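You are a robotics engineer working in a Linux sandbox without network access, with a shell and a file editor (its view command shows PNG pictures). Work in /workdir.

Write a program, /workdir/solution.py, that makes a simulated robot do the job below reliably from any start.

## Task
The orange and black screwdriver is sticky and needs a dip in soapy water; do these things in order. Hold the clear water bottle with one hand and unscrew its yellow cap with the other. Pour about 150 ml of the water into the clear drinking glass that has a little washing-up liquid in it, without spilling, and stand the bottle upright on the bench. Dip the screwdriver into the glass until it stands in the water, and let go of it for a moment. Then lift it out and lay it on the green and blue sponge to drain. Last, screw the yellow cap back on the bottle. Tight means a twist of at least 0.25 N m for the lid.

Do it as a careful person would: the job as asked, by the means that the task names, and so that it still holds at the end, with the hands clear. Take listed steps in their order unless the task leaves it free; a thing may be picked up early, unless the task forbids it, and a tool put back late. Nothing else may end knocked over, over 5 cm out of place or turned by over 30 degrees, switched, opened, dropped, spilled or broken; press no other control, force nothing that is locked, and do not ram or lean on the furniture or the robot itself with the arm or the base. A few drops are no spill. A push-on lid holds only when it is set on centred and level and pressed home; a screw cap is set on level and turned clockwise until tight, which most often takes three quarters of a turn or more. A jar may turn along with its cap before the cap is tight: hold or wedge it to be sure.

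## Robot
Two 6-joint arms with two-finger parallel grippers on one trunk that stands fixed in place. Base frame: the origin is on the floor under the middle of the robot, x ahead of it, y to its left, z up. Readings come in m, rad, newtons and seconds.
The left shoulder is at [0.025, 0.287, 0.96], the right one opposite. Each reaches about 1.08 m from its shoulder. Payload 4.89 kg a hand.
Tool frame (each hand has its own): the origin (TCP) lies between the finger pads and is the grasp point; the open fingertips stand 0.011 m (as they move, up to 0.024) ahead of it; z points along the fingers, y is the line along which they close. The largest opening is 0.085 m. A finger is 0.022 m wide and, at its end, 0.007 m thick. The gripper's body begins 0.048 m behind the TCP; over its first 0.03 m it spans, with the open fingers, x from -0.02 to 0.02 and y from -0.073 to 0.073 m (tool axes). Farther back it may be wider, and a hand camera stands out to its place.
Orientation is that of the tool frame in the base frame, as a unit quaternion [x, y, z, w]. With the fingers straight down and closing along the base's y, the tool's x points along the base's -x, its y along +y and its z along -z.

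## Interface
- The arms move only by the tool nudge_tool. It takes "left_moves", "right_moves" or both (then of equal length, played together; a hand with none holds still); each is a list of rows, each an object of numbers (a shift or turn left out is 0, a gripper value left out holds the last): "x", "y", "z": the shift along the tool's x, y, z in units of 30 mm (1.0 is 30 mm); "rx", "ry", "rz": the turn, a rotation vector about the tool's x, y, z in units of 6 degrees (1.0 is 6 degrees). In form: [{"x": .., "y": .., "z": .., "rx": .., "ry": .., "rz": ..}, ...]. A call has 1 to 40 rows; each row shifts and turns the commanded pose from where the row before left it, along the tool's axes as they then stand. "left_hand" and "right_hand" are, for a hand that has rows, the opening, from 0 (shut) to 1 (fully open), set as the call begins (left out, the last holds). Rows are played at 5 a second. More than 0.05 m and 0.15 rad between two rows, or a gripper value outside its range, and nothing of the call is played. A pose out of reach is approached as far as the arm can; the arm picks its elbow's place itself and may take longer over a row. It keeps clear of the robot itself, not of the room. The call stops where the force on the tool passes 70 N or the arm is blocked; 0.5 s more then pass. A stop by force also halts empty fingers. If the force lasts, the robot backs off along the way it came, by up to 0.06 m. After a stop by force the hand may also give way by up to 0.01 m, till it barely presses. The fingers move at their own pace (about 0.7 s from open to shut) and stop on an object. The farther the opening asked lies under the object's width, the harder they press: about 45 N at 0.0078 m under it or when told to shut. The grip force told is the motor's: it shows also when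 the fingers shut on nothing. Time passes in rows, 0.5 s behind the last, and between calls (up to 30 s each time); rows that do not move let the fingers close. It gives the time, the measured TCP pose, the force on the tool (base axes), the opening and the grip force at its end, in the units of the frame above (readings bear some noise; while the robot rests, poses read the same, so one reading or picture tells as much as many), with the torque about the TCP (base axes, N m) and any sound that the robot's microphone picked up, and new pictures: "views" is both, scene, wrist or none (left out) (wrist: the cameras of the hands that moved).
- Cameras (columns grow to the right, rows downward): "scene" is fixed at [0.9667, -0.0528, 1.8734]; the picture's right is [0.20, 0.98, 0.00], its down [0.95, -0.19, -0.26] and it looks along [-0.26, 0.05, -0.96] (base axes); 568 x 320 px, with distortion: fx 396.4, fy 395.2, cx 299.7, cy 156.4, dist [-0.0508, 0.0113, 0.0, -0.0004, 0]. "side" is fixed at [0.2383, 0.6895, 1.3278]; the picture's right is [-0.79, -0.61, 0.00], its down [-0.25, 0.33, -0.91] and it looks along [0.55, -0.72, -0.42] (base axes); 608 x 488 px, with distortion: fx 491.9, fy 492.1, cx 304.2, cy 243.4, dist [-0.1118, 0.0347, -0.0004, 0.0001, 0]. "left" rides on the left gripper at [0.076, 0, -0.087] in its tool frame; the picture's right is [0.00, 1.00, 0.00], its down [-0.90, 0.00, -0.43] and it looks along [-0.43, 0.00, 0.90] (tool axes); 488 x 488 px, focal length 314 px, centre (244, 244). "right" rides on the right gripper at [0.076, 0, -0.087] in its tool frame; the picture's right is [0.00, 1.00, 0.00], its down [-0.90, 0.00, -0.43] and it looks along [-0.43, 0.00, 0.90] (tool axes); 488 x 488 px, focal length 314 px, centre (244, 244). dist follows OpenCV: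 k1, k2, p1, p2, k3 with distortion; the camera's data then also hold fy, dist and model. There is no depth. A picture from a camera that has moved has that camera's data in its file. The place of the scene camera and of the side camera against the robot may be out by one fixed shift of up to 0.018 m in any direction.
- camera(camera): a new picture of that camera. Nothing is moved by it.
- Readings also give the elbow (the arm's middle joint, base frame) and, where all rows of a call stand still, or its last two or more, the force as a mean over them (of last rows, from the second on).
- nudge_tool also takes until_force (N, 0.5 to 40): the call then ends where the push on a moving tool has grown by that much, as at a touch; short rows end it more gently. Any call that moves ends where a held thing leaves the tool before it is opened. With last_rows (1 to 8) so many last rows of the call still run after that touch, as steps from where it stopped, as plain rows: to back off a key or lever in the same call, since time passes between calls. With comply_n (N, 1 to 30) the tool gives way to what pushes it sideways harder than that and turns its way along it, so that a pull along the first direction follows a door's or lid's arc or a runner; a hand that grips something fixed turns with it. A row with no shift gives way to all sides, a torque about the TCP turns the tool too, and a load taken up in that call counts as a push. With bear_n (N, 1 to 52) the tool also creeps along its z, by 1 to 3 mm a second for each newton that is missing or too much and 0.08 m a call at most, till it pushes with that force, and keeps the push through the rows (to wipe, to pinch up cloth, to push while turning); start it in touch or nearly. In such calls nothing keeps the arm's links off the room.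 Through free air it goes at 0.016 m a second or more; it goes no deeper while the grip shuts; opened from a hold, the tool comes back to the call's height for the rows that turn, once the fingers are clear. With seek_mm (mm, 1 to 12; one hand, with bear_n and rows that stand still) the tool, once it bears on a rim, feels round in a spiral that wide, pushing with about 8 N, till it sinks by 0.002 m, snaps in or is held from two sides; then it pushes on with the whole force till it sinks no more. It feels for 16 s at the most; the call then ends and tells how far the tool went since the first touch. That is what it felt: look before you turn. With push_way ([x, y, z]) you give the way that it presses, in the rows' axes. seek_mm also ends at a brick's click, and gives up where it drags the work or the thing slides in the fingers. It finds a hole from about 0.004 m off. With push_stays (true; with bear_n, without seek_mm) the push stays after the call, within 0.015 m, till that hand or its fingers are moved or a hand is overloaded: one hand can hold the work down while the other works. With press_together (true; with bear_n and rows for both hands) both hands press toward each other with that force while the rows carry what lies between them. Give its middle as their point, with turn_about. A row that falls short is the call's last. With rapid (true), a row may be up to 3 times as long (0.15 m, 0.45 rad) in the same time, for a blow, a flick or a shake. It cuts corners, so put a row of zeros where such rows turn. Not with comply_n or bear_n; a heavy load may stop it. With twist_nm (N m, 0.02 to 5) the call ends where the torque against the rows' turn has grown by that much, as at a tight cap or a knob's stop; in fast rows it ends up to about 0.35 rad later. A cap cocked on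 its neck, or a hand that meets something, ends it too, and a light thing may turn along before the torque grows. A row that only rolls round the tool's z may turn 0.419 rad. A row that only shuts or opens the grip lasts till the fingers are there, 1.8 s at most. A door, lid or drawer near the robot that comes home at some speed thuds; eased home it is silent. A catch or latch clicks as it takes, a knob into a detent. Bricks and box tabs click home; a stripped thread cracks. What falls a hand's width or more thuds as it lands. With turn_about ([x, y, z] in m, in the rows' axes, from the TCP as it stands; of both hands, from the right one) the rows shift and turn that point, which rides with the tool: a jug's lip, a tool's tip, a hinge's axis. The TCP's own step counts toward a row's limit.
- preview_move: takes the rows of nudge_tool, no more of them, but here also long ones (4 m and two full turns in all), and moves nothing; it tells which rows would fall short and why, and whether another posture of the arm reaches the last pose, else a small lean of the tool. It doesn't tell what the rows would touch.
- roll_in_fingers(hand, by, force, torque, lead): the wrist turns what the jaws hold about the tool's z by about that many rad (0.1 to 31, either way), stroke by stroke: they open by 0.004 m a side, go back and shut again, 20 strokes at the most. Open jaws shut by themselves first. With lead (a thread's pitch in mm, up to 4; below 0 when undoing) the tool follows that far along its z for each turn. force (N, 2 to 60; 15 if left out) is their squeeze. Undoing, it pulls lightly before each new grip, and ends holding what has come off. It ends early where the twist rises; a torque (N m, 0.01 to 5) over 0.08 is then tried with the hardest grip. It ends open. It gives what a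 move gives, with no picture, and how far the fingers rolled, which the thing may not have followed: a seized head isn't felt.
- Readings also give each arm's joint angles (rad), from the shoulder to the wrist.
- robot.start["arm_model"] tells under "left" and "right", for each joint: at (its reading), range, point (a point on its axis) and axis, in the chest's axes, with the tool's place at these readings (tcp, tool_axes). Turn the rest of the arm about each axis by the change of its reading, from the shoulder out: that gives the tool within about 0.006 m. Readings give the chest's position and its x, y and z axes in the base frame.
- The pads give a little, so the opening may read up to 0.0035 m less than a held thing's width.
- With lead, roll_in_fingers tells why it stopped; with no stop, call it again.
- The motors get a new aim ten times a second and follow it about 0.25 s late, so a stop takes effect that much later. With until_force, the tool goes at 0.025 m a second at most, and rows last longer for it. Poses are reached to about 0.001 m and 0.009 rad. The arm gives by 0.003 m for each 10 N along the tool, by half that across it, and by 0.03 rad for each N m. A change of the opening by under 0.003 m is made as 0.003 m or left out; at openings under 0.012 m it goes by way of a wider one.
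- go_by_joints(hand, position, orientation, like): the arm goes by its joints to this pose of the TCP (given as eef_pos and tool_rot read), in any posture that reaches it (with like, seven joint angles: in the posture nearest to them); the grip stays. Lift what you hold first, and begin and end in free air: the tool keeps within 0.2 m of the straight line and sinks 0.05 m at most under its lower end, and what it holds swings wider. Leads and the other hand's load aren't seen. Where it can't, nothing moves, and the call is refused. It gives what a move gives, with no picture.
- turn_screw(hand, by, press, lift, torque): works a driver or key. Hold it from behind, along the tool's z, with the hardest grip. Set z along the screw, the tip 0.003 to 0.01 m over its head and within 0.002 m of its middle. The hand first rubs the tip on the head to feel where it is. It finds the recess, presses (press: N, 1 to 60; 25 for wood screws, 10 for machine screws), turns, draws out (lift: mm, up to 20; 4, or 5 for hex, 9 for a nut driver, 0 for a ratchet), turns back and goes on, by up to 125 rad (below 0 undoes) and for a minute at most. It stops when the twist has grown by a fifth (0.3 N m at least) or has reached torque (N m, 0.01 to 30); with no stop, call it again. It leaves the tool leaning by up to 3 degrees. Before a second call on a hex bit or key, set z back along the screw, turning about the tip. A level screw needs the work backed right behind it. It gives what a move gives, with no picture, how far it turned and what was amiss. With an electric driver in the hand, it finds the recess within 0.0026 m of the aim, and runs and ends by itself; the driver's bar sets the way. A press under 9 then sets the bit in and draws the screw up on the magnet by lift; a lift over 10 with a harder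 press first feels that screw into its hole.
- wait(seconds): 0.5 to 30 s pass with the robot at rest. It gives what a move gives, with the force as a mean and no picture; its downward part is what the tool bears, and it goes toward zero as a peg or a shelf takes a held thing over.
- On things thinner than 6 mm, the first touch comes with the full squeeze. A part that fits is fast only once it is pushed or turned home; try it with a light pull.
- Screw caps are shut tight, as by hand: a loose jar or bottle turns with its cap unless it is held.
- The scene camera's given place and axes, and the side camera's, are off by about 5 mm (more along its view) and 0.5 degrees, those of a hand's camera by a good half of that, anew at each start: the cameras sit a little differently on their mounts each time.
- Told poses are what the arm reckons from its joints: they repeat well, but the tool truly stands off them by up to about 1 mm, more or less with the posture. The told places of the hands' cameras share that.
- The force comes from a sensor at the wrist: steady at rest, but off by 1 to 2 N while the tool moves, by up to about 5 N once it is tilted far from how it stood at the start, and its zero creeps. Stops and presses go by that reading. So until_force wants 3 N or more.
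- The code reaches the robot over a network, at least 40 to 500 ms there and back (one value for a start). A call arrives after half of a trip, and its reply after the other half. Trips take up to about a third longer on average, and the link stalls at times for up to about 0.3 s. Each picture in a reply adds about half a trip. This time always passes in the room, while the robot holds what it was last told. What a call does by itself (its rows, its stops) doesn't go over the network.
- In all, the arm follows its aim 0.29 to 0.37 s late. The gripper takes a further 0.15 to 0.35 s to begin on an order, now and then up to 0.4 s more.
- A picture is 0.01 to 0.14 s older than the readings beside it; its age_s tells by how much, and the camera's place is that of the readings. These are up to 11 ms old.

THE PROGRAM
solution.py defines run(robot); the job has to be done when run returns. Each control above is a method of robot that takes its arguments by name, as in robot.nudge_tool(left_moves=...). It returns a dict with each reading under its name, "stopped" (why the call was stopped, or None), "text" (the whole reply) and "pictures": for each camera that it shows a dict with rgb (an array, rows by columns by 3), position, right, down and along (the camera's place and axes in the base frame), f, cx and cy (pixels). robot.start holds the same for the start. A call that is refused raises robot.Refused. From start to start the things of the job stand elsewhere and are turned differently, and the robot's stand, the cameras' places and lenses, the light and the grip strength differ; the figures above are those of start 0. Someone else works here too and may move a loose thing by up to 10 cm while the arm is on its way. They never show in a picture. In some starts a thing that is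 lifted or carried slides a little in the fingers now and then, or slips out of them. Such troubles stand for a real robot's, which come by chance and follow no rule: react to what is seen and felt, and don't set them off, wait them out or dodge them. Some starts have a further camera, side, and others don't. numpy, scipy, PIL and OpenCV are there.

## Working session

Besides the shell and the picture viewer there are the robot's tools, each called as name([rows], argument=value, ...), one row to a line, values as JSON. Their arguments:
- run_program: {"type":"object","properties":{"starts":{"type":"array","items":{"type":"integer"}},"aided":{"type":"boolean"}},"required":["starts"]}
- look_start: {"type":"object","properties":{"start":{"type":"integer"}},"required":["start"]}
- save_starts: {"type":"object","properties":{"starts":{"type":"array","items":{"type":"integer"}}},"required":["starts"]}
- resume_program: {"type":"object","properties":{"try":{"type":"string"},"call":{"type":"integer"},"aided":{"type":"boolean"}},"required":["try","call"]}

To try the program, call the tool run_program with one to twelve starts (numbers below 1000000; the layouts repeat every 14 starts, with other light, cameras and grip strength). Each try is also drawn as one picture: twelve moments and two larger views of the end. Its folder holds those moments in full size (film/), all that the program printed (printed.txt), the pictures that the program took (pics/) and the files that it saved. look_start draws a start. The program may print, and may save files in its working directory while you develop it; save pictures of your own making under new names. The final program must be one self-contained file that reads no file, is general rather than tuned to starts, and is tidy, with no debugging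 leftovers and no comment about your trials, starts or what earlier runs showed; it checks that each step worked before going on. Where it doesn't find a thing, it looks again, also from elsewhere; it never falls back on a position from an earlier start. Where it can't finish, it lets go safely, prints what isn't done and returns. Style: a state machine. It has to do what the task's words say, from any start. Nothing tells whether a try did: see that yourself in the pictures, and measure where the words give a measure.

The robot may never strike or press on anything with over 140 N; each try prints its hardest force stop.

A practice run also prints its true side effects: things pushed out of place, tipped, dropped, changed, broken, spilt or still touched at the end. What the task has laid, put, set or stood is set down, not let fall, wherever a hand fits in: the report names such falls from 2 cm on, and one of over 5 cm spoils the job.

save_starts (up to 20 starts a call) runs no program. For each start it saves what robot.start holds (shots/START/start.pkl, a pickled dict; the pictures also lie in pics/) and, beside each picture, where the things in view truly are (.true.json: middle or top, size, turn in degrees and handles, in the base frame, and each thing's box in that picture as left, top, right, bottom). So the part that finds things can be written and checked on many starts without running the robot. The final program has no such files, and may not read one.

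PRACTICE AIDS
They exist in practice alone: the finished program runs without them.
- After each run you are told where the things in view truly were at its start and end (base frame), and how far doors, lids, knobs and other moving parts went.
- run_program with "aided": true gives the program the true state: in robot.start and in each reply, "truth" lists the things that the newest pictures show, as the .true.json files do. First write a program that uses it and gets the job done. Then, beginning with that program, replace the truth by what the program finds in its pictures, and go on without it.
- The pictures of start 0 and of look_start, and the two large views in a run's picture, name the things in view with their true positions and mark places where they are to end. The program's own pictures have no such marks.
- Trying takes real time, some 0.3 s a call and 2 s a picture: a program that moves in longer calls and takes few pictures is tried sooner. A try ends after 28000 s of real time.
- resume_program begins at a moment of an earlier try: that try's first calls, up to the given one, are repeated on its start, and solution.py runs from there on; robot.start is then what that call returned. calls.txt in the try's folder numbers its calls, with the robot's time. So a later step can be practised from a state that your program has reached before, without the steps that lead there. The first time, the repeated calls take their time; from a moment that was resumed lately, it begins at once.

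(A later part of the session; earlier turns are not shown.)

```bash
cd /workdir && cat src/3_bench.py src/dev.py
```

```text
# ---------------------------------------------------------------- the bench and the planner

VOXEL = 2 * GRID_STEP
Plan = namedtuple("Plan", "risk arm flipped path index balls")


def posts_of(name, placed):
    """Upright cylinders (x, y, top, radius) that cover a thing."""
    if name == "sponge":
        tops = apply(placed, np.array([[x, 0.0, SPONGE_SIZE[2]] for x in (-0.02, 0.02)]))
        return np.column_stack([tops, [0.038, 0.038]])
    profile = PROFILES[name]
    along = np.linspace(0, profile[-1, 0], math.ceil(profile[-1, 0] / 0.02) + 1)
    radii = np.interp(along, *profile.T)
    tops = apply(placed, np.outer(along, UP)) + np.outer(radii, UP) * length(level(placed[:3, 2]))
    return np.column_stack([tops, radii])


def gaps_to_posts(balls, posts):
    beside = np.hypot(balls[..., 0, None] - posts[:, 0], balls[..., 1, None] - posts[:, 1]) - posts[:, 3]
    above = balls[..., 2, None] - posts[:, 2]
    outside = np.hypot(np.maximum(beside, 0), np.maximum(above, 0))
    return (outside + np.minimum(np.maximum(beside, above), 0)).min(axis=-1) - balls[..., 3]


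def hazard(gaps):
    """A cost for passing this close to something."""
    return np.where(gaps > -0.004, np.exp(-np.maximum(gaps, -0.004) / 0.008), math.inf)


def safest(plans):
    return min((plan for plan in plans if plan is not None), key=lambda plan: plan.risk, default=None)


class Bench:
    """What stands where, and which ways that leaves open for an arm."""

    def __init__(self, rig):
        self.rig = rig
        self.things = {}
        self.edge = None
        self.room = None

    def chart(self, views):
        """Find the front edge, and how far each place is from the things that the job leaves alone."""
        self.edge = front_edge(views)
        heights = clutter_heights(views, self.things) * (GRID[..., 0] > self.edge + 0.015)
        heights = ndimage.maximum_filter(heights, 2)[1::2, 1::2]
        free = heights[..., None] < (np.arange(40) + 0.5) * VOXEL
        self.room = (ndimage.distance_transform_edt(free) - 0.5) * VOXEL

    @contextmanager
    def supposing(self, name, placed):
        """Plan as if the thing were in that pose, or with None as if it had been picked up."""
        before = dict(self.things)
        self.things.pop(name, None)
        if placed is not None:
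            self.things[name] = placed
        try:
            yield
        finally:
            self.things.clear()
            self.things.update(before)

    def spots(self, step=0.04):
        """Places on the front part of the bench."""
        return on_bench(list(itertools.product(self.edge + np.arange(0.055, 0.3, step), np.arange(-0.52, 0.5, step))))

    def gaps(self, balls, near=()):
        """The room round each sphere. The fingers and what they hold may touch what is named in near."""
        gaps = np.full(balls.shape[:-1], 1.0)
        if self.room is not None:
            cells = (balls[..., :3] - GRID[0, 0] - VOXEL / 4) / VOXEL
            gaps = ndimage.map_coordinates(self.room, np.moveaxis(cells, -1, 0), order=1, mode="nearest") - balls[..., 3]
        rooms = {name: gaps_to_posts(balls, posts_of(name, placed)) for name, placed in self.things.items()}
        rooms["bench"] = balls[..., 2] - balls[..., 3] - BENCH
        for name, room in rooms.items():
            part = slice(FIRST_PAD if name in near else None)
            gaps[..., part] = np.minimum(gaps[..., part], room[..., part])
        return gaps

    def plan(self, arm, flipped, paths, opening, load=None, near=(), others=None, costs=0.0):
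        """The least risky of the paths, or None. Others are spheres to shun in place of the other arm."""
        joints = arm.solve(paths, flipped)
        freedom = arm.freedom(joints).min(axis=1)
        jumps = np.abs(np.diff(joints, axis=1)).max(axis=(1, 2), initial=0)
        usable = np.flatnonzero((freedom > 0) & (jumps < 1.8) & np.isfinite(costs))
        if not len(usable):
            return None
        others = self.rig.other(arm).balls_now() if others is None else others
        balls = arm.balls(joints[usable], opening, load)
        gaps = np.minimum(self.gaps(balls, near), gaps_between(balls, others) - 0.015)
        risks = (hazard(gaps.min(axis=1)).sum(axis=1) + 2 * np.exp(-freedom[usable] / 0.01)
                 + 0.02 * np.abs(joints[usable, 0] - arm.joints).sum(axis=1)
                 + np.broadcast_to(costs, len(paths))[usable])
        best = np.argmin(risks)
        if math.isinf(risks[best]):
            return None
        return Plan(risks[best], arm, flipped, paths[usable[best]], usable[best], balls[best].reshape(-1, 4))

    def route(self, arm, goal, near=()):
        """Poses that lead to the goal: up and back as far as is needed, across, and down again."""
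        def detours(end):
            inward = unit(level(arm.base - place_of(end)))
            return moved(end, np.array([lift * UP + pull * inward for pull in (0, 0.12)
                                        for lift in (0, 0.05, 0.12, 0.24)]))

        ways = course(arm.pose, detours(arm.pose)[:, None], detours(goal)[None], goal).reshape(-1, 4, 4, 4)
        shares = np.concatenate([np.linspace(0, 1, 5)[1:], np.linspace(1, 2, 21)[1:], np.linspace(2, 3, 5)[1:]])
        blend = np.maximum(0, 1 - np.abs(shares[:, None] - np.arange(4)))
        joints = arm.solve(ways, arm.flipped)
        reachable = np.isfinite(joints).all(axis=(1, 2))
        turned, _ = arm.frames(blend @ joints[reachable])
        paths = moved(turned, blend @ place_of(ways[reachable]) - place_of(turned))
        joints = arm.solve(paths, arm.flipped)
        smooth = (arm.freedom(joints) > -0.005).all(axis=1) & (np.abs(np.diff(joints, axis=1)) < 0.7).all(axis=(1, 2))
        if not smooth.any():
            raise Setback(f"the {arm.name} hand cannot reach its goal")
        paths, balls = paths[smooth], arm.balls(joints[smooth], arm.opening, arm.load)

        def room_of(spheres):
            return np.minimum(self.gaps(spheres, near), gaps_between(spheres, self.rig.other(arm).balls_now()) - 0.015)

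        gaps = room_of(balls)
        steps = length(np.diff(place_of(paths), axis=1, prepend=np.broadcast_to(place_of(arm.pose), (len(paths), 1, 3))))
        costs = steps.sum(axis=1) + (np.exp(-gaps / 0.01).sum(axis=2) * (steps + 0.005)).sum(axis=1) * 20
        best = np.argmin(costs)
        if (gaps[best] < np.minimum(room_of(arm.balls_now()), gaps[best, -1]).clip(max=0) - 0.004).any():
            raise Setback(f"there is no free way for the {arm.name} hand")
        return paths[best]


# Paths for each kind of move. Those named after a thing are poses of that thing, not of the tool.

HOLD_HEIGHT, CAP_GRIP_HEIGHT = 0.095, 0.0245
ENTERING_LEAN, RESTING_LEAN, SPINS = 15 * DEG, 23 * DEG, 16
BOTTLE_GRIP = np.linalg.inv(pose(HOLD_HEIGHT * UP, AHEAD, UP))
CAP_GRIP = np.linalg.inv(pose(CAP_GRIP_HEIGHT * UP, -UP, AHEAD))


def spun(placed, angles):
    """The poses of a round thing turned about its own axis."""
    return placed @ pose(np.zeros(3), UP, heading(angles))


def holding(poses, grip):
    """The tool's poses for a thing's poses."""
    return poses @ np.linalg.inv(grip)


def side_approach(tool):
    """The hand comes in high, so that its camera looks down on the bottle's neck."""
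    return course(raised(backed(tool, 0.13), 0.15), raised(backed(tool, 0.055), 0.1), tool)


def cap_approach(place):
    """From above, with half a turn on the way, so that the camera sees the place from both sides."""
    yaws = around(8)[:, None] + np.array([0, 0.5, 1, 1]) * math.pi
    heights = CAP_GRIP_HEIGHT + np.array([0.06, 0.06, 0.06, 0.0])
    return pose(place + np.outer(heights, UP), -UP, heading(yaws))


def driver_grips():
    """Ways to hold the handle such that the fingertips clear what it lies on, each with a cost."""
    for along, tilt, side in itertools.product((0.052, 0.066), np.array([-45, -25, 0, 25, 45]) * DEG, (1, -1)):
        way = np.array([math.cos(tilt), 0.0, math.sin(tilt)])
        depth = FINGERTIP - (HANDLE_RADIUS - 0.003 - FINGER_WIDTH / 2 * abs(math.sin(tilt))) / math.cos(tilt)
        cost = 0.8 * tilt ** 2 + 20 * abs(along - DRIVER_BALANCE)
        yield cost, np.linalg.inv(pose(along * UP - depth * way, way, side * UP))


def driver_in_glass(glass, lean):
    """Standing on its tip and leaning by that angle, toward each side in turn."""
    sides = heading(around(12))
    axes = -math.cos(lean) * UP - math.sin(lean) * sides
    tips = place_of(glass) + GLASS_FLOOR * UP - 0.057 * lean * sides
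    return axis_pose(tips - DRIVER_LENGTH * axes, axes)


def driver_into(glass):
    """Tip first down to the floor, leaning nearly as it will when it rests on the rim."""
    standing = spun(driver_in_glass(glass, ENTERING_LEAN)[:, None], around(SPINS)).reshape(-1, 4, 4)
    return course(backed(standing, 0.135), backed(standing, 0.06), standing)


def driver_onto(places, yaws):
    """Level, with its balance over the place; first aside, from where the hand's camera sees the place."""
    resting = lying(places[:, None] + (HANDLE_RADIUS - 0.002) * UP, yaws, DRIVER_BALANCE + 0.014).reshape(-1, 4, 4)
    aside = moved(resting, np.array([0.07, -0.07])[:, None, None] * resting[:, :3, 1] + 0.11 * UP)
    return course(aside, raised(resting, 0.035), resting).reshape(-1, 3, 4, 4)


def bottle_pouring(glass, way, side, tilts):
    """The bottle leaning toward way by each of the tilts, its lip as low over the glass as is safe."""
    tilts = np.asarray(tilts, float)[:, None]
    short = 0.008 + 0.11 * ramp(-tilts, -FIRST_TILT, 0.0)
    along = np.linspace(0, MOUTH, 60)
    back, bulge = along - MOUTH, np.interp(along, *BOTTLE.T) - LIP_RADIUS
    ahead, up = back * np.sin(tilts) + bulge * np.cos(tilts), back * np.cos(tilts) - bulge * np.sin(tilts)
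    floor = 0.02 + (GLASS_RIM - 0.008) * ramp(ahead - short, -GLASS_RADIUS - 0.025, -GLASS_RADIUS - 0.012)
    lips = place_of(glass) - short * way + (floor - up).max(axis=1, keepdims=True) * UP
    axes, undersides = np.sin(tilts) * way + np.cos(tilts) * UP, np.cos(tilts) * way - np.sin(tilts) * UP
    return pose(lips - MOUTH * axes - LIP_RADIUS * undersides, axes, side * np.cross(UP, way))


def viewpoints(target, distance, pitches):
    """Tool poses from which the hand's camera looks at the target, from all round, either way up."""
    yaws, pitches, ups = (each.ravel()[:, None] for each in np.meshgrid(around(24), pitches, (1, -1)))
    alongs = heading(yaws[:, 0]) * np.cos(pitches) - np.sin(pitches) * UP
    mount = pose(CAMERA_PLACE, np.array([-math.sin(CAMERA_TILT), 0.0, math.cos(CAMERA_TILT)]), AHEAD)
    return holding(pose(target - distance * alongs, alongs, ups * UP), mount), alongs


def bottle_capacity(tilts):
    """How much the bottle keeps at each tilt."""
    along = np.arange(0.002, MOUTH, 0.002)[:, None]
    radii, across = np.interp(along, *BOTTLE.T) - 0.001, np.arange(-0.032, 0.032, 0.0005)
    cells = 2 * np.sqrt(np.maximum(radii ** 2 - across ** 2, 0)) * 0.002 * 0.0005 * 1e6
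    return np.array([cells[(along - MOUTH) * math.cos(tilt) < (across - LIP_RADIUS) * math.sin(tilt)].sum()
                     for tilt in tilts])


def glass_volume(surface):
    """How much the glass holds between the soap's level and that height."""
    low, high = np.interp([SOAP_LEVEL, surface], *GLASS_INSIDE.T)
    return 1e6 * math.pi * (surface - SOAP_LEVEL) * (low ** 2 + low * high + high ** 2) / 3


# ---- development hooks (not part of the final program)
import pickle, time, traceback
np.set_printoptions(precision=4, suppress=True, linewidth=200)
STOP_AT = None
LOG = []
TRUE = {}
KEY = {"bottle": "water bottle", "glass": "drinking glass", "driver": "cross screwdriver", "sponge": "sponge", "cap": "lid"}
MID = {"bottle": 0.1065, "glass": 0.055, "driver": 0.102, "sponge": 0.016, "cap": 0.0065}
FILE = open("log.txt", "w")
JOB = []
def log(*a):
    print(*a, file=FILE, flush=True)
_print = print
def print(*a, **k):
    _print(*a, **k)
    if "file" not in k: _print(*a, file=FILE, flush=True)
NCALL = [0]
class Spy:
    def __init__(s, robot): s.r = robot; s.start = robot.start; s.Refused = robot.Refused
    def __getattr__(s, name):
        def f(**k):
            NCALL[0] += 1
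            rep = getattr(s.r, name)(**k)
            if name == "camera":
                TRUE.clear()
                for t in rep.get("truth", []): TRUE[t["name"]] = t
                return rep
            h = k.get("hand") or ("left" if "left_moves" in k else "right")
            log(f"   #{NCALL[0]} t={rep['t']:.1f} {name} {h}", {a: (len(b) if isinstance(b, list) else b) for a, b in k.items() if a not in ("hand","position","orientation","like")},
                np.round(rep[h + "_eef_pos"], 4), "F", np.round(rep[h + "_wrist_force"], 1), "w", rep[h + "_grip_width"], rep["stopped"] or "")
            if name == "roll_in_fingers": log("      ", {a: rep[a] for a in rep if a in ("fingers rolled", "strokes")}, rep[h + "_ft_torque"], rep["left_ft_torque"], rep["left_wrist_force"])
            extra = [l for l in rep["text"].split("\n") if any(w in l.lower() for w in ("sound", "heard", "short", "thud", "crack", "click"))]
            if extra: log("      TEXT", extra)
            return rep
        return f
_view = Eyes.view
def view(self, camera):
    v = _view(self, camera)
    j = JOB[0]
    LOG.append(dict(camera=camera, cam={k: x for k, x in v.camera.items() if k != "rgb"}, tint=v.tint, truth=dict(TRUE), things=dict(j.things),
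                    screens=np.vstack([a.balls(a.joints, a.opening, None) for a in self.rig.arms]), state=j.next_state().name, surface=j.surface,
                    arms=[(a.pose, a.opening, a.load and tuple(a.load)) for a in self.rig.arms], capped=j.capped, rest=j.driver_rest, mounts=dict(self.mounts)))
    off = []
    for n, P, held in [(n, P, 0) for n, P in j.things.items()] + [(a.load.name, a.held_pose(), 1) for a in self.rig.arms if a.load]:
        t = TRUE.get(KEY[n])
        if t:
            d = place_of(P) + MID[n] * P[:3, 2] - t["centre"]
            if length(d) > (0.004 if held else 0.008): off.append(f"OFF {'held ' * held}{n} {np.round(d * 1000)} tilt {t.get('tilt')} vs {math.acos(min(1, abs(P[2, 2]))) / DEG:.0f}")
    log(f"   view {len(LOG) - 1} {camera}", *off)
    pickle.dump(LOG, open("views.pkl", "wb"))
    return v
Eyes.view = view
def error(name, P):
    t = TRUE.get(KEY[name])
    if not t: return ""
    if name == "bottle" and t["tilt"] > 3: pass
    c = place_of(P) + {"bottle": 0.1065, "glass": 0.055, "driver": 0.102, "sponge": 0.016, "cap": 0.0065}[name] * P[:3, 2]
    return f"err {np.round((c - t['centre']) * 1000, 1)} tilt {t.get('tilt')}"
_locate = locate
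def locate(views, guesses, marks, moves, last=None):
    P = _locate(views, guesses, marks, moves, last)
    if P is not None: log("   locate q", [round(float(fit([v], marks, P, moves).quality), 2) for v in views])
    return P
_spot = Job.spot
def spot(self, name, views):
    b = self.things[name]; P = _spot(self, name, views)
    log("   spot", name, place_of(P), "moved", np.round(place_of(P - b) * 1000, 1), error(name, P))
    return P
Job.spot = spot
_inspect = Job.inspect
def inspect(self, arm, views):
    b = arm.held_pose(); ok = _inspect(self, arm, views); P = arm.held_pose()
    log("   inspect", arm.load.name, ok, "moved", np.round(place_of(P - b) * 1000, 1), "deg", round(float(strides(np.stack([b, P]))[1][0] / DEG), 1), "before", error(arm.load.name, b), "after", error(arm.load.name, P))
    return ok
Job.inspect = inspect
_level = water_level
def water_level(*a):
    h = _level(*a); log(f"   level {h:.4f} ml {glass_volume(h):.0f} tilt {math.acos(min(1, JOB[0].holder.held_pose()[2, 2])) / DEG:.1f}"); return h
_next = Job.next_state
class Stop(Exception): pass
def run(robot):
    job = Job(Spy(robot)); JOB.append(job)
    for st in State:
        if hasattr(job, st.value):
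            def wrap(f=getattr(job, st.value), st=st):
                if st.name == STOP_AT: raise Stop
                try: f()
                finally:
                    pickle.dump(dict(n=NCALL[0], job={k: v for k, v in job.__dict__.items() if k in ("missing","driver_rest","surface","capped","opened","poured","stood","dipped","drained","tight","clear")}, things=job.things, edge=job.bench.edge,
                                     room=None if job.bench.room is None else job.bench.room.astype(np.float16), tints=job.eyes.tints, mounts=job.eyes.mounts, loads=[a.load and tuple(a.load) for a in job.rig.arms]), open(f"state{NCALL[0]}.pkl", "wb"))
                    log(f" after {st.name} #{NCALL[0]} cpu {time.process_time():.0f}", {n: place_of(P)[:2].round(3).tolist() for n, P in job.things.items()})
            setattr(job, st.value, wrap)
    if RESUME:
        s = pickle.loads(RESUME); job.__dict__.update(s["job"]); job.things.update(s["things"]); job.bench.edge = s["edge"]; job.bench.room = s["room"].astype(float)
        job.eyes.tints, job.eyes.mounts = s["tints"], s["mounts"]
        for a, l in zip(job.rig.arms, s["loads"]): a.load = l and Load(*l)
        NCALL[0] = s["n"]
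    try: job.run()
    except Stop: pass
    except Exception: print(traceback.format_exc())
RESUME = None
```

```bash
cd /workdir && sed -n 1,340p src/4_job.py
```

```text
# ---------------------------------------------------------------- the job

class State(Enum):
    """Each state's value names the method of Job that carries it out."""
    SURVEY = "survey"
    SEARCH = "search"
    HOLD_BOTTLE = "hold_bottle"
    UNSCREW = "unscrew"
    PUT_CAP_DOWN = "put_cap_down"
    POUR = "pour"
    STAND_BOTTLE = "stand_bottle"
    TAKE_DRIVER = "take_driver"
    DIP = "dip"
    DRAIN = "drain"
    TAKE_CAP = "take_cap"
    SCREW_ON = "screw_on"
    CLEAR_HANDS = "clear_hands"
    DONE = "done"


MOST_SETBACKS, MOST_VISITS, POSTURE_COST = 5, 10, 0.3
Transfer = namedtuple("Transfer", "risk pick grip place")


class Job:
    """The state machine. A state records what it has achieved once it has checked it, and the next
    state follows from that record, so a setback leads back to whichever step is still to be done."""

    def __init__(self, robot):
        self.rig = Rig(robot)
        self.eyes, self.bench = Eyes(self.rig), Bench(self.rig)
        self.things = self.bench.things
        self.holder, self.capper = self.rig.arms
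        self.missing = {}  # name: the pose at which it was last known, or None
        self.driver_rest = "bench"
        self.surface = SOAP_LEVEL
        self.capped = True
        self.opened = self.poured = self.stood = self.dipped = self.drained = self.tight = self.clear = False

    def next_state(self):
        if self.bench.room is None:
            return State.SURVEY
        if self.missing:
            return State.SEARCH
        if not self.poured:
            if not self.holder.holds("bottle"):
                return State.HOLD_BOTTLE
            if self.capped:
                return State.UNSCREW
            return State.PUT_CAP_DOWN if self.capper.holds("cap") else State.POUR
        if not self.drained:
            if self.holder.holds("bottle"):
                return State.STAND_BOTTLE
            if self.carrier() is None:
                return State.TAKE_DRIVER
            return State.DRAIN if self.dipped else State.DIP
        if not self.tight:
            if self.capped or self.capper.holds("cap"):
                return State.SCREW_ON if self.holder.holds("bottle") else State.HOLD_BOTTLE
            return State.STAND_BOTTLE if self.holder.holds("bottle") else State.TAKE_CAP
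        return State.DONE if self.clear else State.CLEAR_HANDS

    def run(self):
        setbacks, visits = Counter(), Counter()
        state = self.next_state()
        while state is not State.DONE and setbacks[state] < MOST_SETBACKS and visits[state] < MOST_VISITS:
            visits[state] += 1
            print(state.name)
            try:
                getattr(self, state.value)()
            except Setback as setback:
                setbacks[state] += 1
                print(f"  setback: {setback}")
                self.recover(setback)
            state = self.next_state()
        if state is not State.DONE:
            self.let_go()
        self.report()

    def report(self):
        steps = {"unscrewing the cap": self.opened, "pouring the water": self.poured,
                 "standing the bottle down": self.stood, "dipping the screwdriver": self.dipped,
                 "laying the screwdriver on the sponge": self.drained, "screwing the cap on": self.tight,
                 "clearing the hands": self.clear}
        left = [step for step, done in steps.items() if not done]
        print("Not done: " + "; ".join(left) + "." if left
              else f"Done, with about {glass_volume(self.surface):.0f} ml poured.")

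    def recover(self, setback):
        """Note what has fallen, and take the empty hands out of the way."""
        if isinstance(setback, Dropped):
            self.missing[setback.name] = None
            if setback.name == "driver":
                self.driver_rest = "bench"
        for arm in self.rig.arms:
            if arm.load is None:
                with suppress(Setback):
                    self.park(arm)

    def let_go(self):
        """Set down whatever is held and take both hands away."""
        ways = {"bottle": self.stand_bottle, "cap": self.put_cap_down, "driver": self.put_driver_down}
        for arm in (self.capper, self.holder):
            with suppress(Setback):
                if arm.load is not None:
                    ways[arm.load.name]()
            with suppress(Setback):
                if arm.load is not None:
                    self.rig.follow(arm, raised(arm.pose, BENCH + 0.01 - arm.pose[2, 3]), step=0.005, touch=4)
                    self.rig.release(arm, FULL_OPENING)
                    self.rig.follow(arm, backed(arm.pose, 0.08))
            with suppress(Setback):
                self.park(arm)

    # ---- moving

    def carrier(self):
        return next((arm for arm in self.rig.arms if arm.holds("driver")), None)

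    def go(self, arm, goal, flipped=None, near=()):
        if flipped is not None and flipped != arm.flipped:
            self.park(arm)
            self.rig.change_posture(arm, flipped)
        self.rig.follow(arm, self.bench.route(arm, goal, near), step=0.035 if arm.load is None else 0.02)

    def park(self, arm):
        home = arm.home(arm.flipped)
        if length(place_of(home - arm.pose)) > 0.01:
            self.go(arm, home)

    def plan(self, arm, paths, opening, costs=0.0, postures=(False, True), **conditions):
        """The safest of the paths; a setback if none is free. A hand that holds something keeps its posture."""
        plan = safest(self.bench.plan(arm, flipped, paths, opening, arm.load,
                                      costs=costs + POSTURE_COST * (flipped != arm.flipped), **conditions)
                      for flipped in (postures if arm.load is None else [arm.flipped]))
        if plan is None:
            raise Setback(f"there is no room for the {arm.name} hand")
        return plan

    def reach_for(self, name, plan, opening):
        """Follow an approach stop by stop, keeping it on the thing as the hand's camera sees it."""
        arm, planned = plan.arm, self.things[name]
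        self.rig.fingers(arm, opening)
        self.go(arm, plan.path[0], plan.flipped)
        try:
            for stop in plan.path[1:]:
                correction = self.confirm(name, [self.eyes.view(arm.name)], planned)
                if self.rig.follow(arm, correction @ stop, step=0.012, touch=10):
                    raise Setback(f"the {arm.name} hand met something on its way to the {name}")
        except Setback:
            self.rig.follow(arm, plan.path[0], step=0.02)
            raise

    def grasp(self, arm, name, width, opening):
        """Shut the fingers on the thing; if its width is not felt, let go and back off."""
        self.rig.fingers(arm, 0.0)
        if not 0.75 * width < arm.opening < 1.15 * width:
            self.rig.release(arm, opening)
            self.rig.follow(arm, backed(arm.pose, 0.08), step=0.02)
            raise Setback(f"the fingers missed the {name}")
        placed = np.linalg.inv(arm.pose) @ self.things.pop(name)
        centred = [1.0, 0.0, 1.0]
        arm.load = Load(name, axis_pose(place_of(placed) * centred, placed[:3, 2] * centred), arm.opening)

    def set_down(self, arm, goal, way=-UP, force=4.0):
        """Bring the held thing to its goal by touch, coming along the given way."""
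        if not (self.rig.follow(arm, moved(goal, -0.02 * way), step=0.005, touch=force + 1)
                or self.rig.follow(arm, moved(goal, 0.025 * way), step=0.002, touch=force)):
            self.rig.follow(arm, moved(goal, -0.04 * way), step=0.01)
            raise Setback(f"the {arm.load.name} did not touch down")

    def put(self, arm, opening):
        """Open the fingers and leave the thing where it is."""
        self.things[arm.load.name] = arm.held_pose()
        self.rig.release(arm, opening)

    # ---- looking

    def neck_marks(self):
        return capped_marks if self.capped else ring_marks

    def appearance(self, name):
        """How the thing is recognised as it now is: first guesses, marks, and the ways it can move."""
        if name == "bottle":
            return round_guesses("yellow", CAP_SEAT, 0.016), bottle_marks(self.neck_marks()), SLIDING
        if name == "cap":
            return round_guesses("yellow", CAP_HEIGHT / 2, 0.016), cap_marks, SLIDING
        if name == "glass":
            return round_guesses(liquid_layer(self.surface), self.surface, 0.03), glass_marks(self.surface), SLIDING
        if name == "sponge":
            return sponge_guesses, sponge_marks, SLIDING_AND_TURNING
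        if self.driver_rest == "glass":
            return lambda view, near: list(driver_in_glass(self.things["glass"], RESTING_LEAN)), driver_marks, LEANING
        height = HANDLE_RADIUS - 0.001 + (SPONGE_SIZE[2] if self.driver_rest == "sponge" else 0.0)
        return lying_driver_guesses(height), driver_marks, SLIDING_AND_TURNING

    def past_others(self, name, views):
        """The views without those parts in which the screwdriver or a held thing may hide the named thing."""
        others = {arm.load.name: arm.held_pose() for arm in self.rig.arms if arm.load is not None}
        if name != "driver" and "driver" in self.things:
            others["driver"] = self.things["driver"]
        balls = np.vstack([NO_BALLS] + [carried(placed, balls_along(PROFILES[other], 0.008)) for other, placed in others.items()])
        return [view.screened(balls) for view in views]

    def spot(self, name, views):
        """Update where the thing is from the views; if they do not show it, it is missing."""
        found = locate(self.past_others(name, views), *self.appearance(name), self.things[name])
        if found is None:
            self.missing[name] = self.things[name]
            raise Setback(f"the {name} is not to be seen where it was")
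        self.things[name] = found
        return found

    def confirm(self, name, views, planned, slack=0.025):
        """See that the thing is about where a plan had it; gives the motion that takes it from there."""
        seen = self.spot(name, views)
        if length(apply(seen - planned, np.outer([0.0, 0.1], UP))).max() > slack:
            raise Setback(f"the {name} is not where the plan had it")
        return pose(place_of(seen), seen[:3, 2], planned[:3, 0]) @ np.linalg.inv(planned)

    def glance(self):
        """Check from above whether anything has been moved."""
        scene = self.eyes.view("scene")
        for name, placed in self.things.items():
            guesses, marks, moves = self.appearance(name)
            view, = self.past_others(name, [scene])
            there = fit([view], marks, placed, moves)
            if there.quality < SURE and math.isfinite(there.distance) and moves is not LEANING:
                other = max((fit([view], marks, guess, moves) for guess in guesses(view, place_of(placed))),
                            key=lambda sighting: sighting.quality, default=there)
                if other.quality > max(SURE + 0.1, there.quality + 0.3):
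                    print(f"  the {name} has been moved")
                    self.things[name] = other.pose

    def look_at(self, arm, target, distance, pitches, across, needed):
        """Take a view of the target, from square to across if there is room, clear of the needed spheres."""
        others = np.vstack([needed, self.rig.other(arm).balls_now()])
        tools, alongs = viewpoints(target, distance, np.array(pitches) * DEG)
        sight_lines = np.insert(target + np.array([-0.7, -0.4])[:, None] * distance * alongs[:, None], 3, 0.015, axis=-1)
        behind = np.insert(on_bench(target + 0.11 * unit(level(alongs)), 0.04), 3, 0.01, axis=-1)[:, None]
        blocking = np.minimum(self.bench.gaps(sight_lines), gaps_between(sight_lines, others))
        costs = 2 * ramp(-blocking.min(axis=1), -0.03, 0.0) + 0.5 * ramp(-self.bench.gaps(behind)[:, 0], -0.03, 0.02)
        self.rig.fingers(arm, FULL_OPENING)
        plan = self.plan(arm, tools[:, None], FULL_OPENING, costs + 1.5 * (alongs @ across) ** 2, others=others)
        self.go(arm, plan.path[0], plan.flipped)
        return self.eyes.view(arm.name)

    def inspect(self, arm, views):
        """Update how the held thing sits in the fingers, where it may have slid or swung; tells if it was seen."""
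        name, (ahead, across, along) = arm.load.name, arm.pose[:3, :3].T
        placed, marks = arm.held_pose(), self.appearance(name)[1]
        moves, angles = shifts(ahead, 0.5 * along), [0.0]
        if name == "driver":
            swing = 10 * np.concatenate([np.cross(across, place_of(placed - arm.pose)), across])
            moves, angles = np.vstack([moves, swing]), [0.0, -0.25, 0.25, -0.5, 0.5]
        sighting = fit(views, marks, placed, moves)
        if sighting.quality < SURE:
            for slide, angle in itertools.product((0, -0.018, 0.018), angles):
                slip = pose(np.zeros(3), np.array([math.sin(angle), 0.0, math.cos(angle)]), AHEAD)
                other = fit(views, marks, backed(arm.pose @ slip @ arm.load.pose, slide), moves)
                sighting = max(sighting, other, key=lambda each: each.quality)
        seen = sighting.quality > SURE - 0.1
        if seen and (name == "driver" or length(place_of(sighting.pose - placed)) > 0.004):
            arm.note_grip(sighting.pose)
        return seen

    def overview(self, height):
        """Views of the whole bench from above, by each hand that is free."""
        views = []
        free = [arm for arm in self.rig.arms if arm.load is None]
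        for arm in free:
            self.rig.fingers(arm, FULL_OPENING)
            for y in (0.37, 0.1) if len(free) == 2 else (0.37, 0.1, -0.12):
                with suppress(Setback):
                    self.go(arm, pose(on_bench([0.68 - max(0.0, -y), y * arm.side], height), -UP, -AHEAD), False)
                    views.append(self.eyes.view(arm.name))
            self.park(arm)
        return views

    def sight_axis(self, name, plan):
        """Find a thing's axis from both sides on the way down to it, which cancels the camera's error."""
        arm, planned = plan.arm, self.things[name]
        self.go(arm, plan.path[0], plan.flipped)
        self.rig.follow(arm, self.confirm(name, [self.eyes.view(arm.name)], planned) @ plan.path[:3], turn=0.14)
        first = self.things[name]
        self.confirm(name, [self.eyes.view(arm.name)], first, slack=0.008)
        self.things[name] = moved(first, place_of(self.things[name] - first) / 2)
        return moved(plan.path[-1], place_of(self.things[name] - planned))

    # ---- finding the things

    def survey(self):
        views = self.overview(0.43 - 0.03 * len(self.missing))
        for arm in self.rig.arms:
            self.eyes.calibrate(arm.name, views)
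        scene = self.eyes.view("scene")
        self.missing, sights, errors = {}, [], []
        for name in ("bottle", "glass", "sponge", "driver"):
            guesses, marks, moves = self.appearance(name)
            found = locate(views + [scene], guesses, marks, moves)
            if found is None:
                self.missing[name] = None
                continue
            self.things[name] = found
            seen = locate([scene], guesses, marks, moves, found)
            if seen is not None and length(place_of(found - seen)) < 0.03:
                ray = place_of(found) - scene.place
                sights += [[1, 0, -ray[0] / ray[2]], [0, 1, -ray[1] / ray[2]]]
                errors += list(place_of(found - seen)[:2])
        if self.missing:
            raise Setback("not found: " + ", ".join(self.missing))
        sights = np.reshape(sights, (-1, 3))
        self.eyes.correct("scene", [], np.linalg.solve(sights.T @ sights + 0.02 * np.eye(3), sights.T @ errors))
        self.bench.chart(views)
        if self.things["bottle"][1, 3] < min(self.things["glass"][1, 3], -0.15):
            self.capper, self.holder = self.rig.arms

    def search(self):
        """Look for what has fallen or was not where it should be, from above and from several places."""
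        views = self.overview(0.4) + [self.eyes.view("scene")]
        for name, last in list(self.missing.items()):
            for rest in dict.fromkeys([self.driver_rest, "bench", "sponge", "glass"]) if name == "driver" else [self.driver_rest]:
                before, self.driver_rest = self.driver_rest, rest
                found = locate(views, *self.appearance(name), last if rest == before else None)
                if found is not None:
                    self.things[name] = found
                    del self.missing[name]
                    break
                self.driver_rest = before
        if self.missing:
            self.missing = dict.fromkeys(self.missing)
            raise Setback("not found: " + ", ".join(self.missing))

    # ---- the bottle and its cap

    def hold_bottle(self):
        """Take the bottle from the side, and have it stand where the other hand can work on its cap."""
        arm = self.holder
        self.park(self.capper)
        self.glance()
```

```bash
cd /workdir && sed -n 341,700p src/4_job.py
```

```text
        place = place_of(self.things["bottle"])
        overhead = np.array([[*place + height * UP, 0.11] for height in (0.37, 0.48)])
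        plan = self.plan(arm, side_approach(holding(upright(place, around(36)), BOTTLE_GRIP)), FULL_OPENING, postures=[True],
                         near=["bottle"], others=np.vstack([overhead, self.capper.balls_now()]))
        self.reach_for("bottle", plan, FULL_OPENING)
        self.grasp(arm, "bottle", 0.061, FULL_OPENING)
        self.reseat_bottle(release=False)
        if self.capped or self.poured:
            plan = self.plan_bottle_stand()
            if not np.allclose(plan.path[1], arm.pose, atol=0.02):
                self.carry_bottle(plan)
                self.reseat_bottle(release=True)

    def reseat_bottle(self, release):
        """With the bottle standing, note it as upright in the fingers; first let it settle if asked."""
        arm = self.holder
        placed = upright(place_of(arm.held_pose()))
        if release:
            self.put(arm, 0.075)
            self.grasp(arm, "bottle", 0.061, FULL_OPENING)
        arm.note_grip(placed)

    def plan_bottle_stand(self):
        """A place for the held bottle that both hands reach and that leaves room for the later steps."""
        arm, here, needed = self.holder, self.holder.held_pose(), self.room_needed()
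        spots = np.vstack([on_bench(place_of(here)), self.bench.spots()])
        body = carried(upright(spots), balls_along(BOTTLE))
        costs = (0.5 * np.exp(-self.bench.gaps(body, ["bench"])[:, 3:].min(axis=1) / 0.02)
                 + 3 * np.exp(-gaps_between(body, needed).min(axis=1) / 0.02) + length(spots - spots[0]))
        best = None
        for index in np.argsort(costs):
            if best is not None and costs[index] > best.risk:
                break
            above = self.bench.plan(self.capper, False, cap_approach(spots[index] + CAP_SEAT * UP), 0.06, others=NO_BALLS)
            if above is not None:
                tools = holding(upright(spots[index], bearing(here[:3, 0]) + around(24)), arm.load.pose)
                paths = np.concatenate([course(raised(tools, 0.025), tools), side_approach(tools)[:, 1::-1]], axis=1)
                steadying = arm.balls(arm.solve(tools, arm.flipped), arm.opening, None)
                crowding = hazard(gaps_between(steadying, above.balls).min(axis=1) - 0.015)
                carrying = 0.5 * (np.arange(24) + index > 0)
                best = safest([best, self.bench.plan(arm, arm.flipped, paths, FULL_OPENING, arm.load, ["bench"], NO_BALLS,
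                                                     costs[index] + above.risk + crowding + carrying)])
        if best is None:
            raise Setback("there is no place to stand the bottle")
        return best

    def carry_bottle(self, plan):
        arm = self.holder
        self.rig.follow(arm, raised(arm.pose, max(0.0, plan.path[0][2, 3] - arm.pose[2, 3])), step=0.01)
        self.go(arm, plan.path[0], near=["bench"])
        self.set_down(arm, plan.path[1], force=5.0)

    def above_neck(self, opening):
        """Bring the capping hand over the held bottle; gives the pose in which it grips a seated cap."""
        load, self.holder.load = self.holder.load, None
        self.things["bottle"] = self.holder.pose @ load.pose
        try:
            paths = cap_approach(place_of(self.things["bottle"]) + CAP_SEAT * UP)
            return self.sight_axis("bottle", self.plan(self.capper, paths, opening, near=["bottle"]))
        finally:
            self.missing.pop("bottle", None)
            self.holder.load = load
            self.holder.note_grip(self.things.pop("bottle"))

    def unscrew(self):
        arm = self.capper
        self.rig.fingers(arm, 0.06)
        self.rig.follow(arm, self.above_neck(0.06), step=0.015)
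        reply = self.rig.call("roll_in_fingers", hand=arm.name, by=-14, force=40, torque=1.5, lead=-3)
        if "come off" not in (reply["stopped"] or "") or not 0.024 < arm.opening < 0.038:
            self.rig.release(arm, 0.06)
            self.rig.follow(arm, raised(arm.pose, 0.06))
            raise Setback("the cap has not come off")
        self.capped, self.opened = False, True
        arm.load = Load("cap", CAP_GRIP, arm.opening)
        self.rig.follow(arm, raised(arm.pose, 0.06), step=0.01)

    def put_cap_down(self):
        arm = self.capper
        self.glance()
        spots = self.bench.spots()
        crowding = sum(np.exp(-gaps_to_posts(np.insert(spots, 3, 0.0, axis=1), posts_of(name, placed)) / 0.05)
                       for name, placed in self.things.items())
        resting = upright(spots[:, None], around(8)).reshape(-1, 4, 4)
        tools = holding(resting, arm.load.pose)
        costs = np.repeat(3 * crowding + np.exp(-(spots[:, 0] - self.bench.edge) / 0.05), 8)
        plan = self.plan(arm, course(raised(tools, 0.07), tools), 0.06, costs, near=["bench"])
        self.go(arm, plan.path[0])
        self.rig.follow(arm, raised(plan.path[1], 0.03), step=0.02)
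        self.set_down(arm, plan.path[1])
        self.put(arm, 0.06)
        self.things["cap"] = upright(place_of(self.things["cap"]))
        self.rig.follow(arm, plan.path[0], step=0.02)
        self.spot("cap", [self.eyes.view(arm.name)])

    def take_cap(self):
        arm = self.capper
        self.glance()
        tools = holding(upright(place_of(self.things["cap"]), around(12)), CAP_GRIP)
        paths = course(raised(tools, 0.12), raised(tools, 0.035), tools)
        self.reach_for("cap", self.plan(arm, paths, 0.06, near=["cap", "bench"]), 0.06)
        self.grasp(arm, "cap", 0.0316, 0.06)
        self.rig.follow(arm, raised(arm.pose, 0.07), step=0.015)

    def screw_on(self):
        arm = self.capper
        if not arm.holds("cap"):
            self.rig.fingers(arm, 0.06)
        seated = self.above_neck(0.06)
        if arm.holds("cap"):
            self.inspect(arm, [self.eyes.view(arm.name)])
            goal = moved(seated, level(place_of(arm.pose - arm.held_pose())) + 0.005 * UP)
            self.set_down(arm, goal)
            arm.load, self.capped = None, True
        else:
            self.rig.follow(arm, seated, step=0.015)
        reply = self.rig.call("roll_in_fingers", hand=arm.name, by=14, force=40, torque=TIGHTENING_TORQUE, lead=3)
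        self.rig.release(arm, 0.06)
        self.rig.follow(arm, raised(arm.pose, 0.06), step=0.015)
        if not reply["stopped"]:
            raise Setback("the cap is not tight yet")
        self.tight = True

    # ---- pouring

    def pour(self):
        arm, watcher = self.holder, self.capper
        self.glance()
        ways = list(itertools.product(heading(around(24)), (1, -1)))
        tilts = np.linspace(0, LAST_TILT, 9)
        paths = holding(np.array([bottle_pouring(self.things["glass"], *way, tilts) for way in ways]), arm.load.pose)
        crossing = ramp(-arm.side * place_of(backed(paths[:, 4], 0.1) - self.things["glass"])[:, 1], -0.16, 0.1)
        way, side = ways[self.plan(arm, paths, arm.opening, 2 * crossing, near=["bench"], others=NO_BALLS).index]

        def tools_at(*angles):
            return holding(bottle_pouring(self.things["glass"], way, side, angles), arm.load.pose)

        planned, sweep = self.things["glass"], arm.balls(arm.solve(tools_at(*tilts), arm.flipped), arm.opening, arm.load)
        self.park(watcher)
        self.rig.follow(arm, raised(arm.pose, max(0.0, BENCH + 0.025 - arm.held_pose()[2, 3])), step=0.01)
        self.go(arm, tools_at(0.0)[0], near=["bench"])
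        view = self.look_at(watcher, place_of(planned) + 0.08 * UP, 0.23, (20, 30, 40), way, sweep.reshape(-1, 4))
        self.confirm("glass", [view], planned)

        def tip(tilt, turn):
            now = math.acos(min(1.0, arm.held_pose()[2, 2]))
            self.rig.follow(arm, tools_at(*np.linspace(now, tilt, 24)), step=0.015, turn=turn)

        try:
            self.fill(tip, view)
        finally:
            if arm.load is not None:
                tip(0.0, 0.1)

    def fill(self, tip, before):
        """Pour in portions; after each, tip back till the stream stops and read the level in the glass."""
        tilts = np.arange(FIRST_TILT, LAST_TILT, DEG)
        kept, level_before = bottle_capacity(tilts), self.surface
        tilt, volume = FIRST_TILT, glass_volume(self.surface)
        while volume < WANTED - 5:
            if tilt >= tilts[-1]:
                raise Setback("the bottle gives no more water")
            tip(tilt, 0.05)
            self.rig.wait(2.0)
            tip(tilt - 8 * DEG, 0.05)
            self.rig.wait(1.5)
            view = self.eyes.view(self.capper.name)
            self.inspect(self.holder, [view])
            self.surface = max(self.surface, water_level(before, view, self.things["glass"], level_before))
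            rise, volume = glass_volume(self.surface) - volume, glass_volume(self.surface)
            portion = np.clip(WANTED + 3 - volume - rise, -10.0, 38.0)  # about another rise is still to come
            tilt = np.interp(portion - np.interp(tilt, tilts, kept), -kept, tilts)
        self.poured = True

    def stand_bottle(self):
        arm = self.holder
        self.park(self.capper)
        self.glance()
        self.carry_bottle(self.plan_bottle_stand())
        self.reseat_bottle(release=False)
        self.leave_bottle()
        self.stood = self.poured

    def leave_bottle(self):
        """Let go of the standing bottle, back off, and see that it stands."""
        arm = self.holder
        self.put(arm, FULL_OPENING)
        self.rig.follow(arm, side_approach(arm.pose)[1::-1], step=0.02)
        self.spot("bottle", [self.eyes.view(arm.name)])
        self.park(arm)

    # ---- the screwdriver

    def driver_goals(self, goal):
        """Paths of the screwdriver to a goal, what it may touch there, and the opening that frees it."""
        if goal == "glass":
            return driver_into(self.things["glass"]), ["glass", "bench"], FULL_OPENING
        if goal == "sponge":
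            sponge = self.things["sponge"]
            yaws = bearing(sponge[:3, 0]) + np.array([0, 180, -15, 15, 165, 195]) * DEG
            return driver_onto(place_of(sponge)[None] + SPONGE_SIZE[2] * UP, yaws), ["sponge"], 0.055
        return driver_onto(self.bench.spots(0.08), around(8)), ["bench"], 0.055

    def plan_place(self, arm, flipped, grip, goal, others=None, costs=0.0):
        paths, near, opening = self.driver_goals(goal)
        tools = holding(paths, grip)
        tools = np.concatenate([tools, backed(tools[:, -1:], 0.08)], axis=1)
        return self.bench.plan(arm, flipped, tools, opening, Load("driver", grip, 0.0), near, others, costs)

    def plan_transfer(self, rest, goal):
        """The hand, posture and grip that take the screwdriver most safely from its rest to the goal."""
        placed, standing = self.things["driver"], rest == "glass"
        poses = spun(placed, around(16)) if standing else pose(place_of(placed), placed[:3, 2], -UP)[None]
        lift = -0.135 * placed[:3, 2] if standing else 0.09 * UP
        transfers = []
        for arm, flipped, (cost, grip) in itertools.product(self.rig.arms, (False, True), driver_grips()):
            tools = holding(poses, grip)
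            paths = course(backed(tools, 0.11), backed(tools, 0.05), tools, moved(tools, lift / 2), moved(tools, lift))
            pick = self.bench.plan(arm, flipped, paths, FULL_OPENING if standing else 0.055, None, ["driver", "bench"],
                                   NO_BALLS, cost + POSTURE_COST * (flipped != arm.flipped))
            if pick is not None:
                with self.bench.supposing("driver", None):
                    place = self.plan_place(arm, flipped, grip, goal, NO_BALLS)
                if place is not None:
                    transfers.append(Transfer(pick.risk + place.risk, pick, grip, place))
        return safest(transfers)

    def plan_lifts(self):
        """For each way in which the screwdriver may lean in the glass, how to get it to the sponge."""
        lifts = []
        for leaning in driver_in_glass(self.things["glass"], RESTING_LEAN):
            with self.bench.supposing("driver", leaning):
                lifts.append(self.plan_transfer("glass", "sponge"))
        return lifts

    def room_needed(self):
        """Spheres that the later steps are likely to sweep."""
        needed = [NO_BALLS]
        if "cap" in self.things:
            needed += [[[*place_of(self.things["cap"]) + height * UP, 0.07] for height in (0.05, 0.15)]]
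        if self.poured and not self.dipped:
            lift = safest(self.plan_lifts())
            dip = self.plan_transfer("bench", "glass")
            needed += [plan.balls for transfer in (dip, lift) if transfer for plan in (transfer.pick, transfer.place)]
        return np.vstack(needed)

    def take_driver(self):
        for arm in self.rig.arms:
            self.park(arm)
        self.glance()
        standing = self.driver_rest == "glass"
        transfer = (self.plan_transfer(self.driver_rest, "sponge" if self.dipped else "glass")
                    or self.plan_transfer(self.driver_rest, "bench"))
        if transfer is None:
            raise Setback("there is no room to take the screwdriver")
        pick, opening = transfer.pick, FULL_OPENING if standing else 0.055
        self.reach_for("driver", pick._replace(path=pick.path[:3]), opening)
        self.grasp(pick.arm, "driver", 0.031, opening)
        lift = -0.135 * pick.arm.held_pose()[:3, 2] if standing else 0.09 * UP
        self.rig.follow(pick.arm, moved(pick.arm.pose, lift), step=0.012)
        if standing:
            self.rig.wait(2.0)

    def hover(self, goal, costs=0.0):
        """Carry the screwdriver to the start of its way to the goal; None if this grip allows no way."""
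        arm = self.carrier()
        plan = self.plan_place(arm, arm.flipped, arm.load.pose, goal, costs=costs)
        if plan is not None:
            self.go(arm, plan.path[0])
        return plan

    def dip(self):
        arm = self.carrier()
        watcher, planned = self.rig.other(arm), self.things["glass"]
        plan = self.hover("glass", np.repeat([lift.risk if lift else 10.0 for lift in self.plan_lifts()], SPINS))
        if plan is None:
            return self.put_driver_down()
        standing = plan.path[2] @ arm.load.pose
        view = self.look_at(watcher, place_of(planned) + 0.16 * UP, 0.36, (15, 28, 40), arm.pose[:3, 2], plan.balls)
        standing = self.confirm("glass", [view], planned) @ standing
        if not self.inspect(arm, [view, self.eyes.view(arm.name)]):
            return self.put_driver_down()
        standing = pose(place_of(standing), standing[:3, 2], arm.held_pose()[:3, 0])
        goal = holding(standing, arm.load.pose)
        self.rig.follow(arm, holding(backed(standing, 0.135), arm.load.pose), step=0.015)
        self.set_down(arm, goal, standing[:3, 2])
        if length(place_of(arm.pose - goal)) > 0.02:
            self.rig.follow(arm, holding(backed(standing, 0.135), arm.load.pose), step=0.015)
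            raise Setback("the screwdriver did not reach the floor of the glass")
        self.put(arm, FULL_OPENING)
        self.driver_rest = "glass"
        self.rig.follow(arm, backed(arm.pose, 0.08), step=0.012)
        self.rig.wait(2.0)
        self.spot("driver", [self.eyes.view(each.name) for each in self.rig.arms])
        self.dipped = True

    def drain(self):
        arm, planned = self.carrier(), self.things["sponge"]
        plan = self.hover("sponge")
        if plan is None:
            return self.put_driver_down()
        views = [self.eyes.view(arm.name)]
        resting = self.confirm("sponge", views, planned) @ plan.path[2] @ arm.load.pose
        self.inspect(arm, views)
        self.lay_driver(resting, "sponge")
        balance = apply(self.things["driver"], DRIVER_BALANCE * UP[None])[0]
        if length(level(balance - place_of(self.things["sponge"]))) > 0.035:
            raise Setback("the screwdriver does not lie well on the sponge")
        self.drained = True
        self.park(arm)

    def put_driver_down(self):
        """Lay the screwdriver on the bench, from where it can be taken anew."""
        plan = self.hover("bench")
        if plan is None:
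            raise Setback("there is no place to lay the screwdriver")
        self.lay_driver(plan.path[2] @ plan.arm.load.pose, "bench")

    def lay_driver(self, resting, rest):
        arm = self.carrier()
        goal = holding(pose(place_of(resting), resting[:3, 2], arm.held_pose()[:3, 0]), arm.load.pose)
        self.rig.follow(arm, raised(goal, 0.035), step=0.015)
        self.set_down(arm, goal, force=3.0)
        self.put(arm, 0.055)
        self.things["driver"], self.driver_rest = resting, rest
        self.rig.follow(arm, backed(arm.pose, 0.08), step=0.012)
        self.spot("driver", [self.eyes.view(arm.name)])

    # ---- the end

    def clear_hands(self):
        self.park(self.capper)
        if self.holder.holds("bottle"):
            self.leave_bottle()
        self.clear = True


def run(robot):
    Job(robot).run()
```

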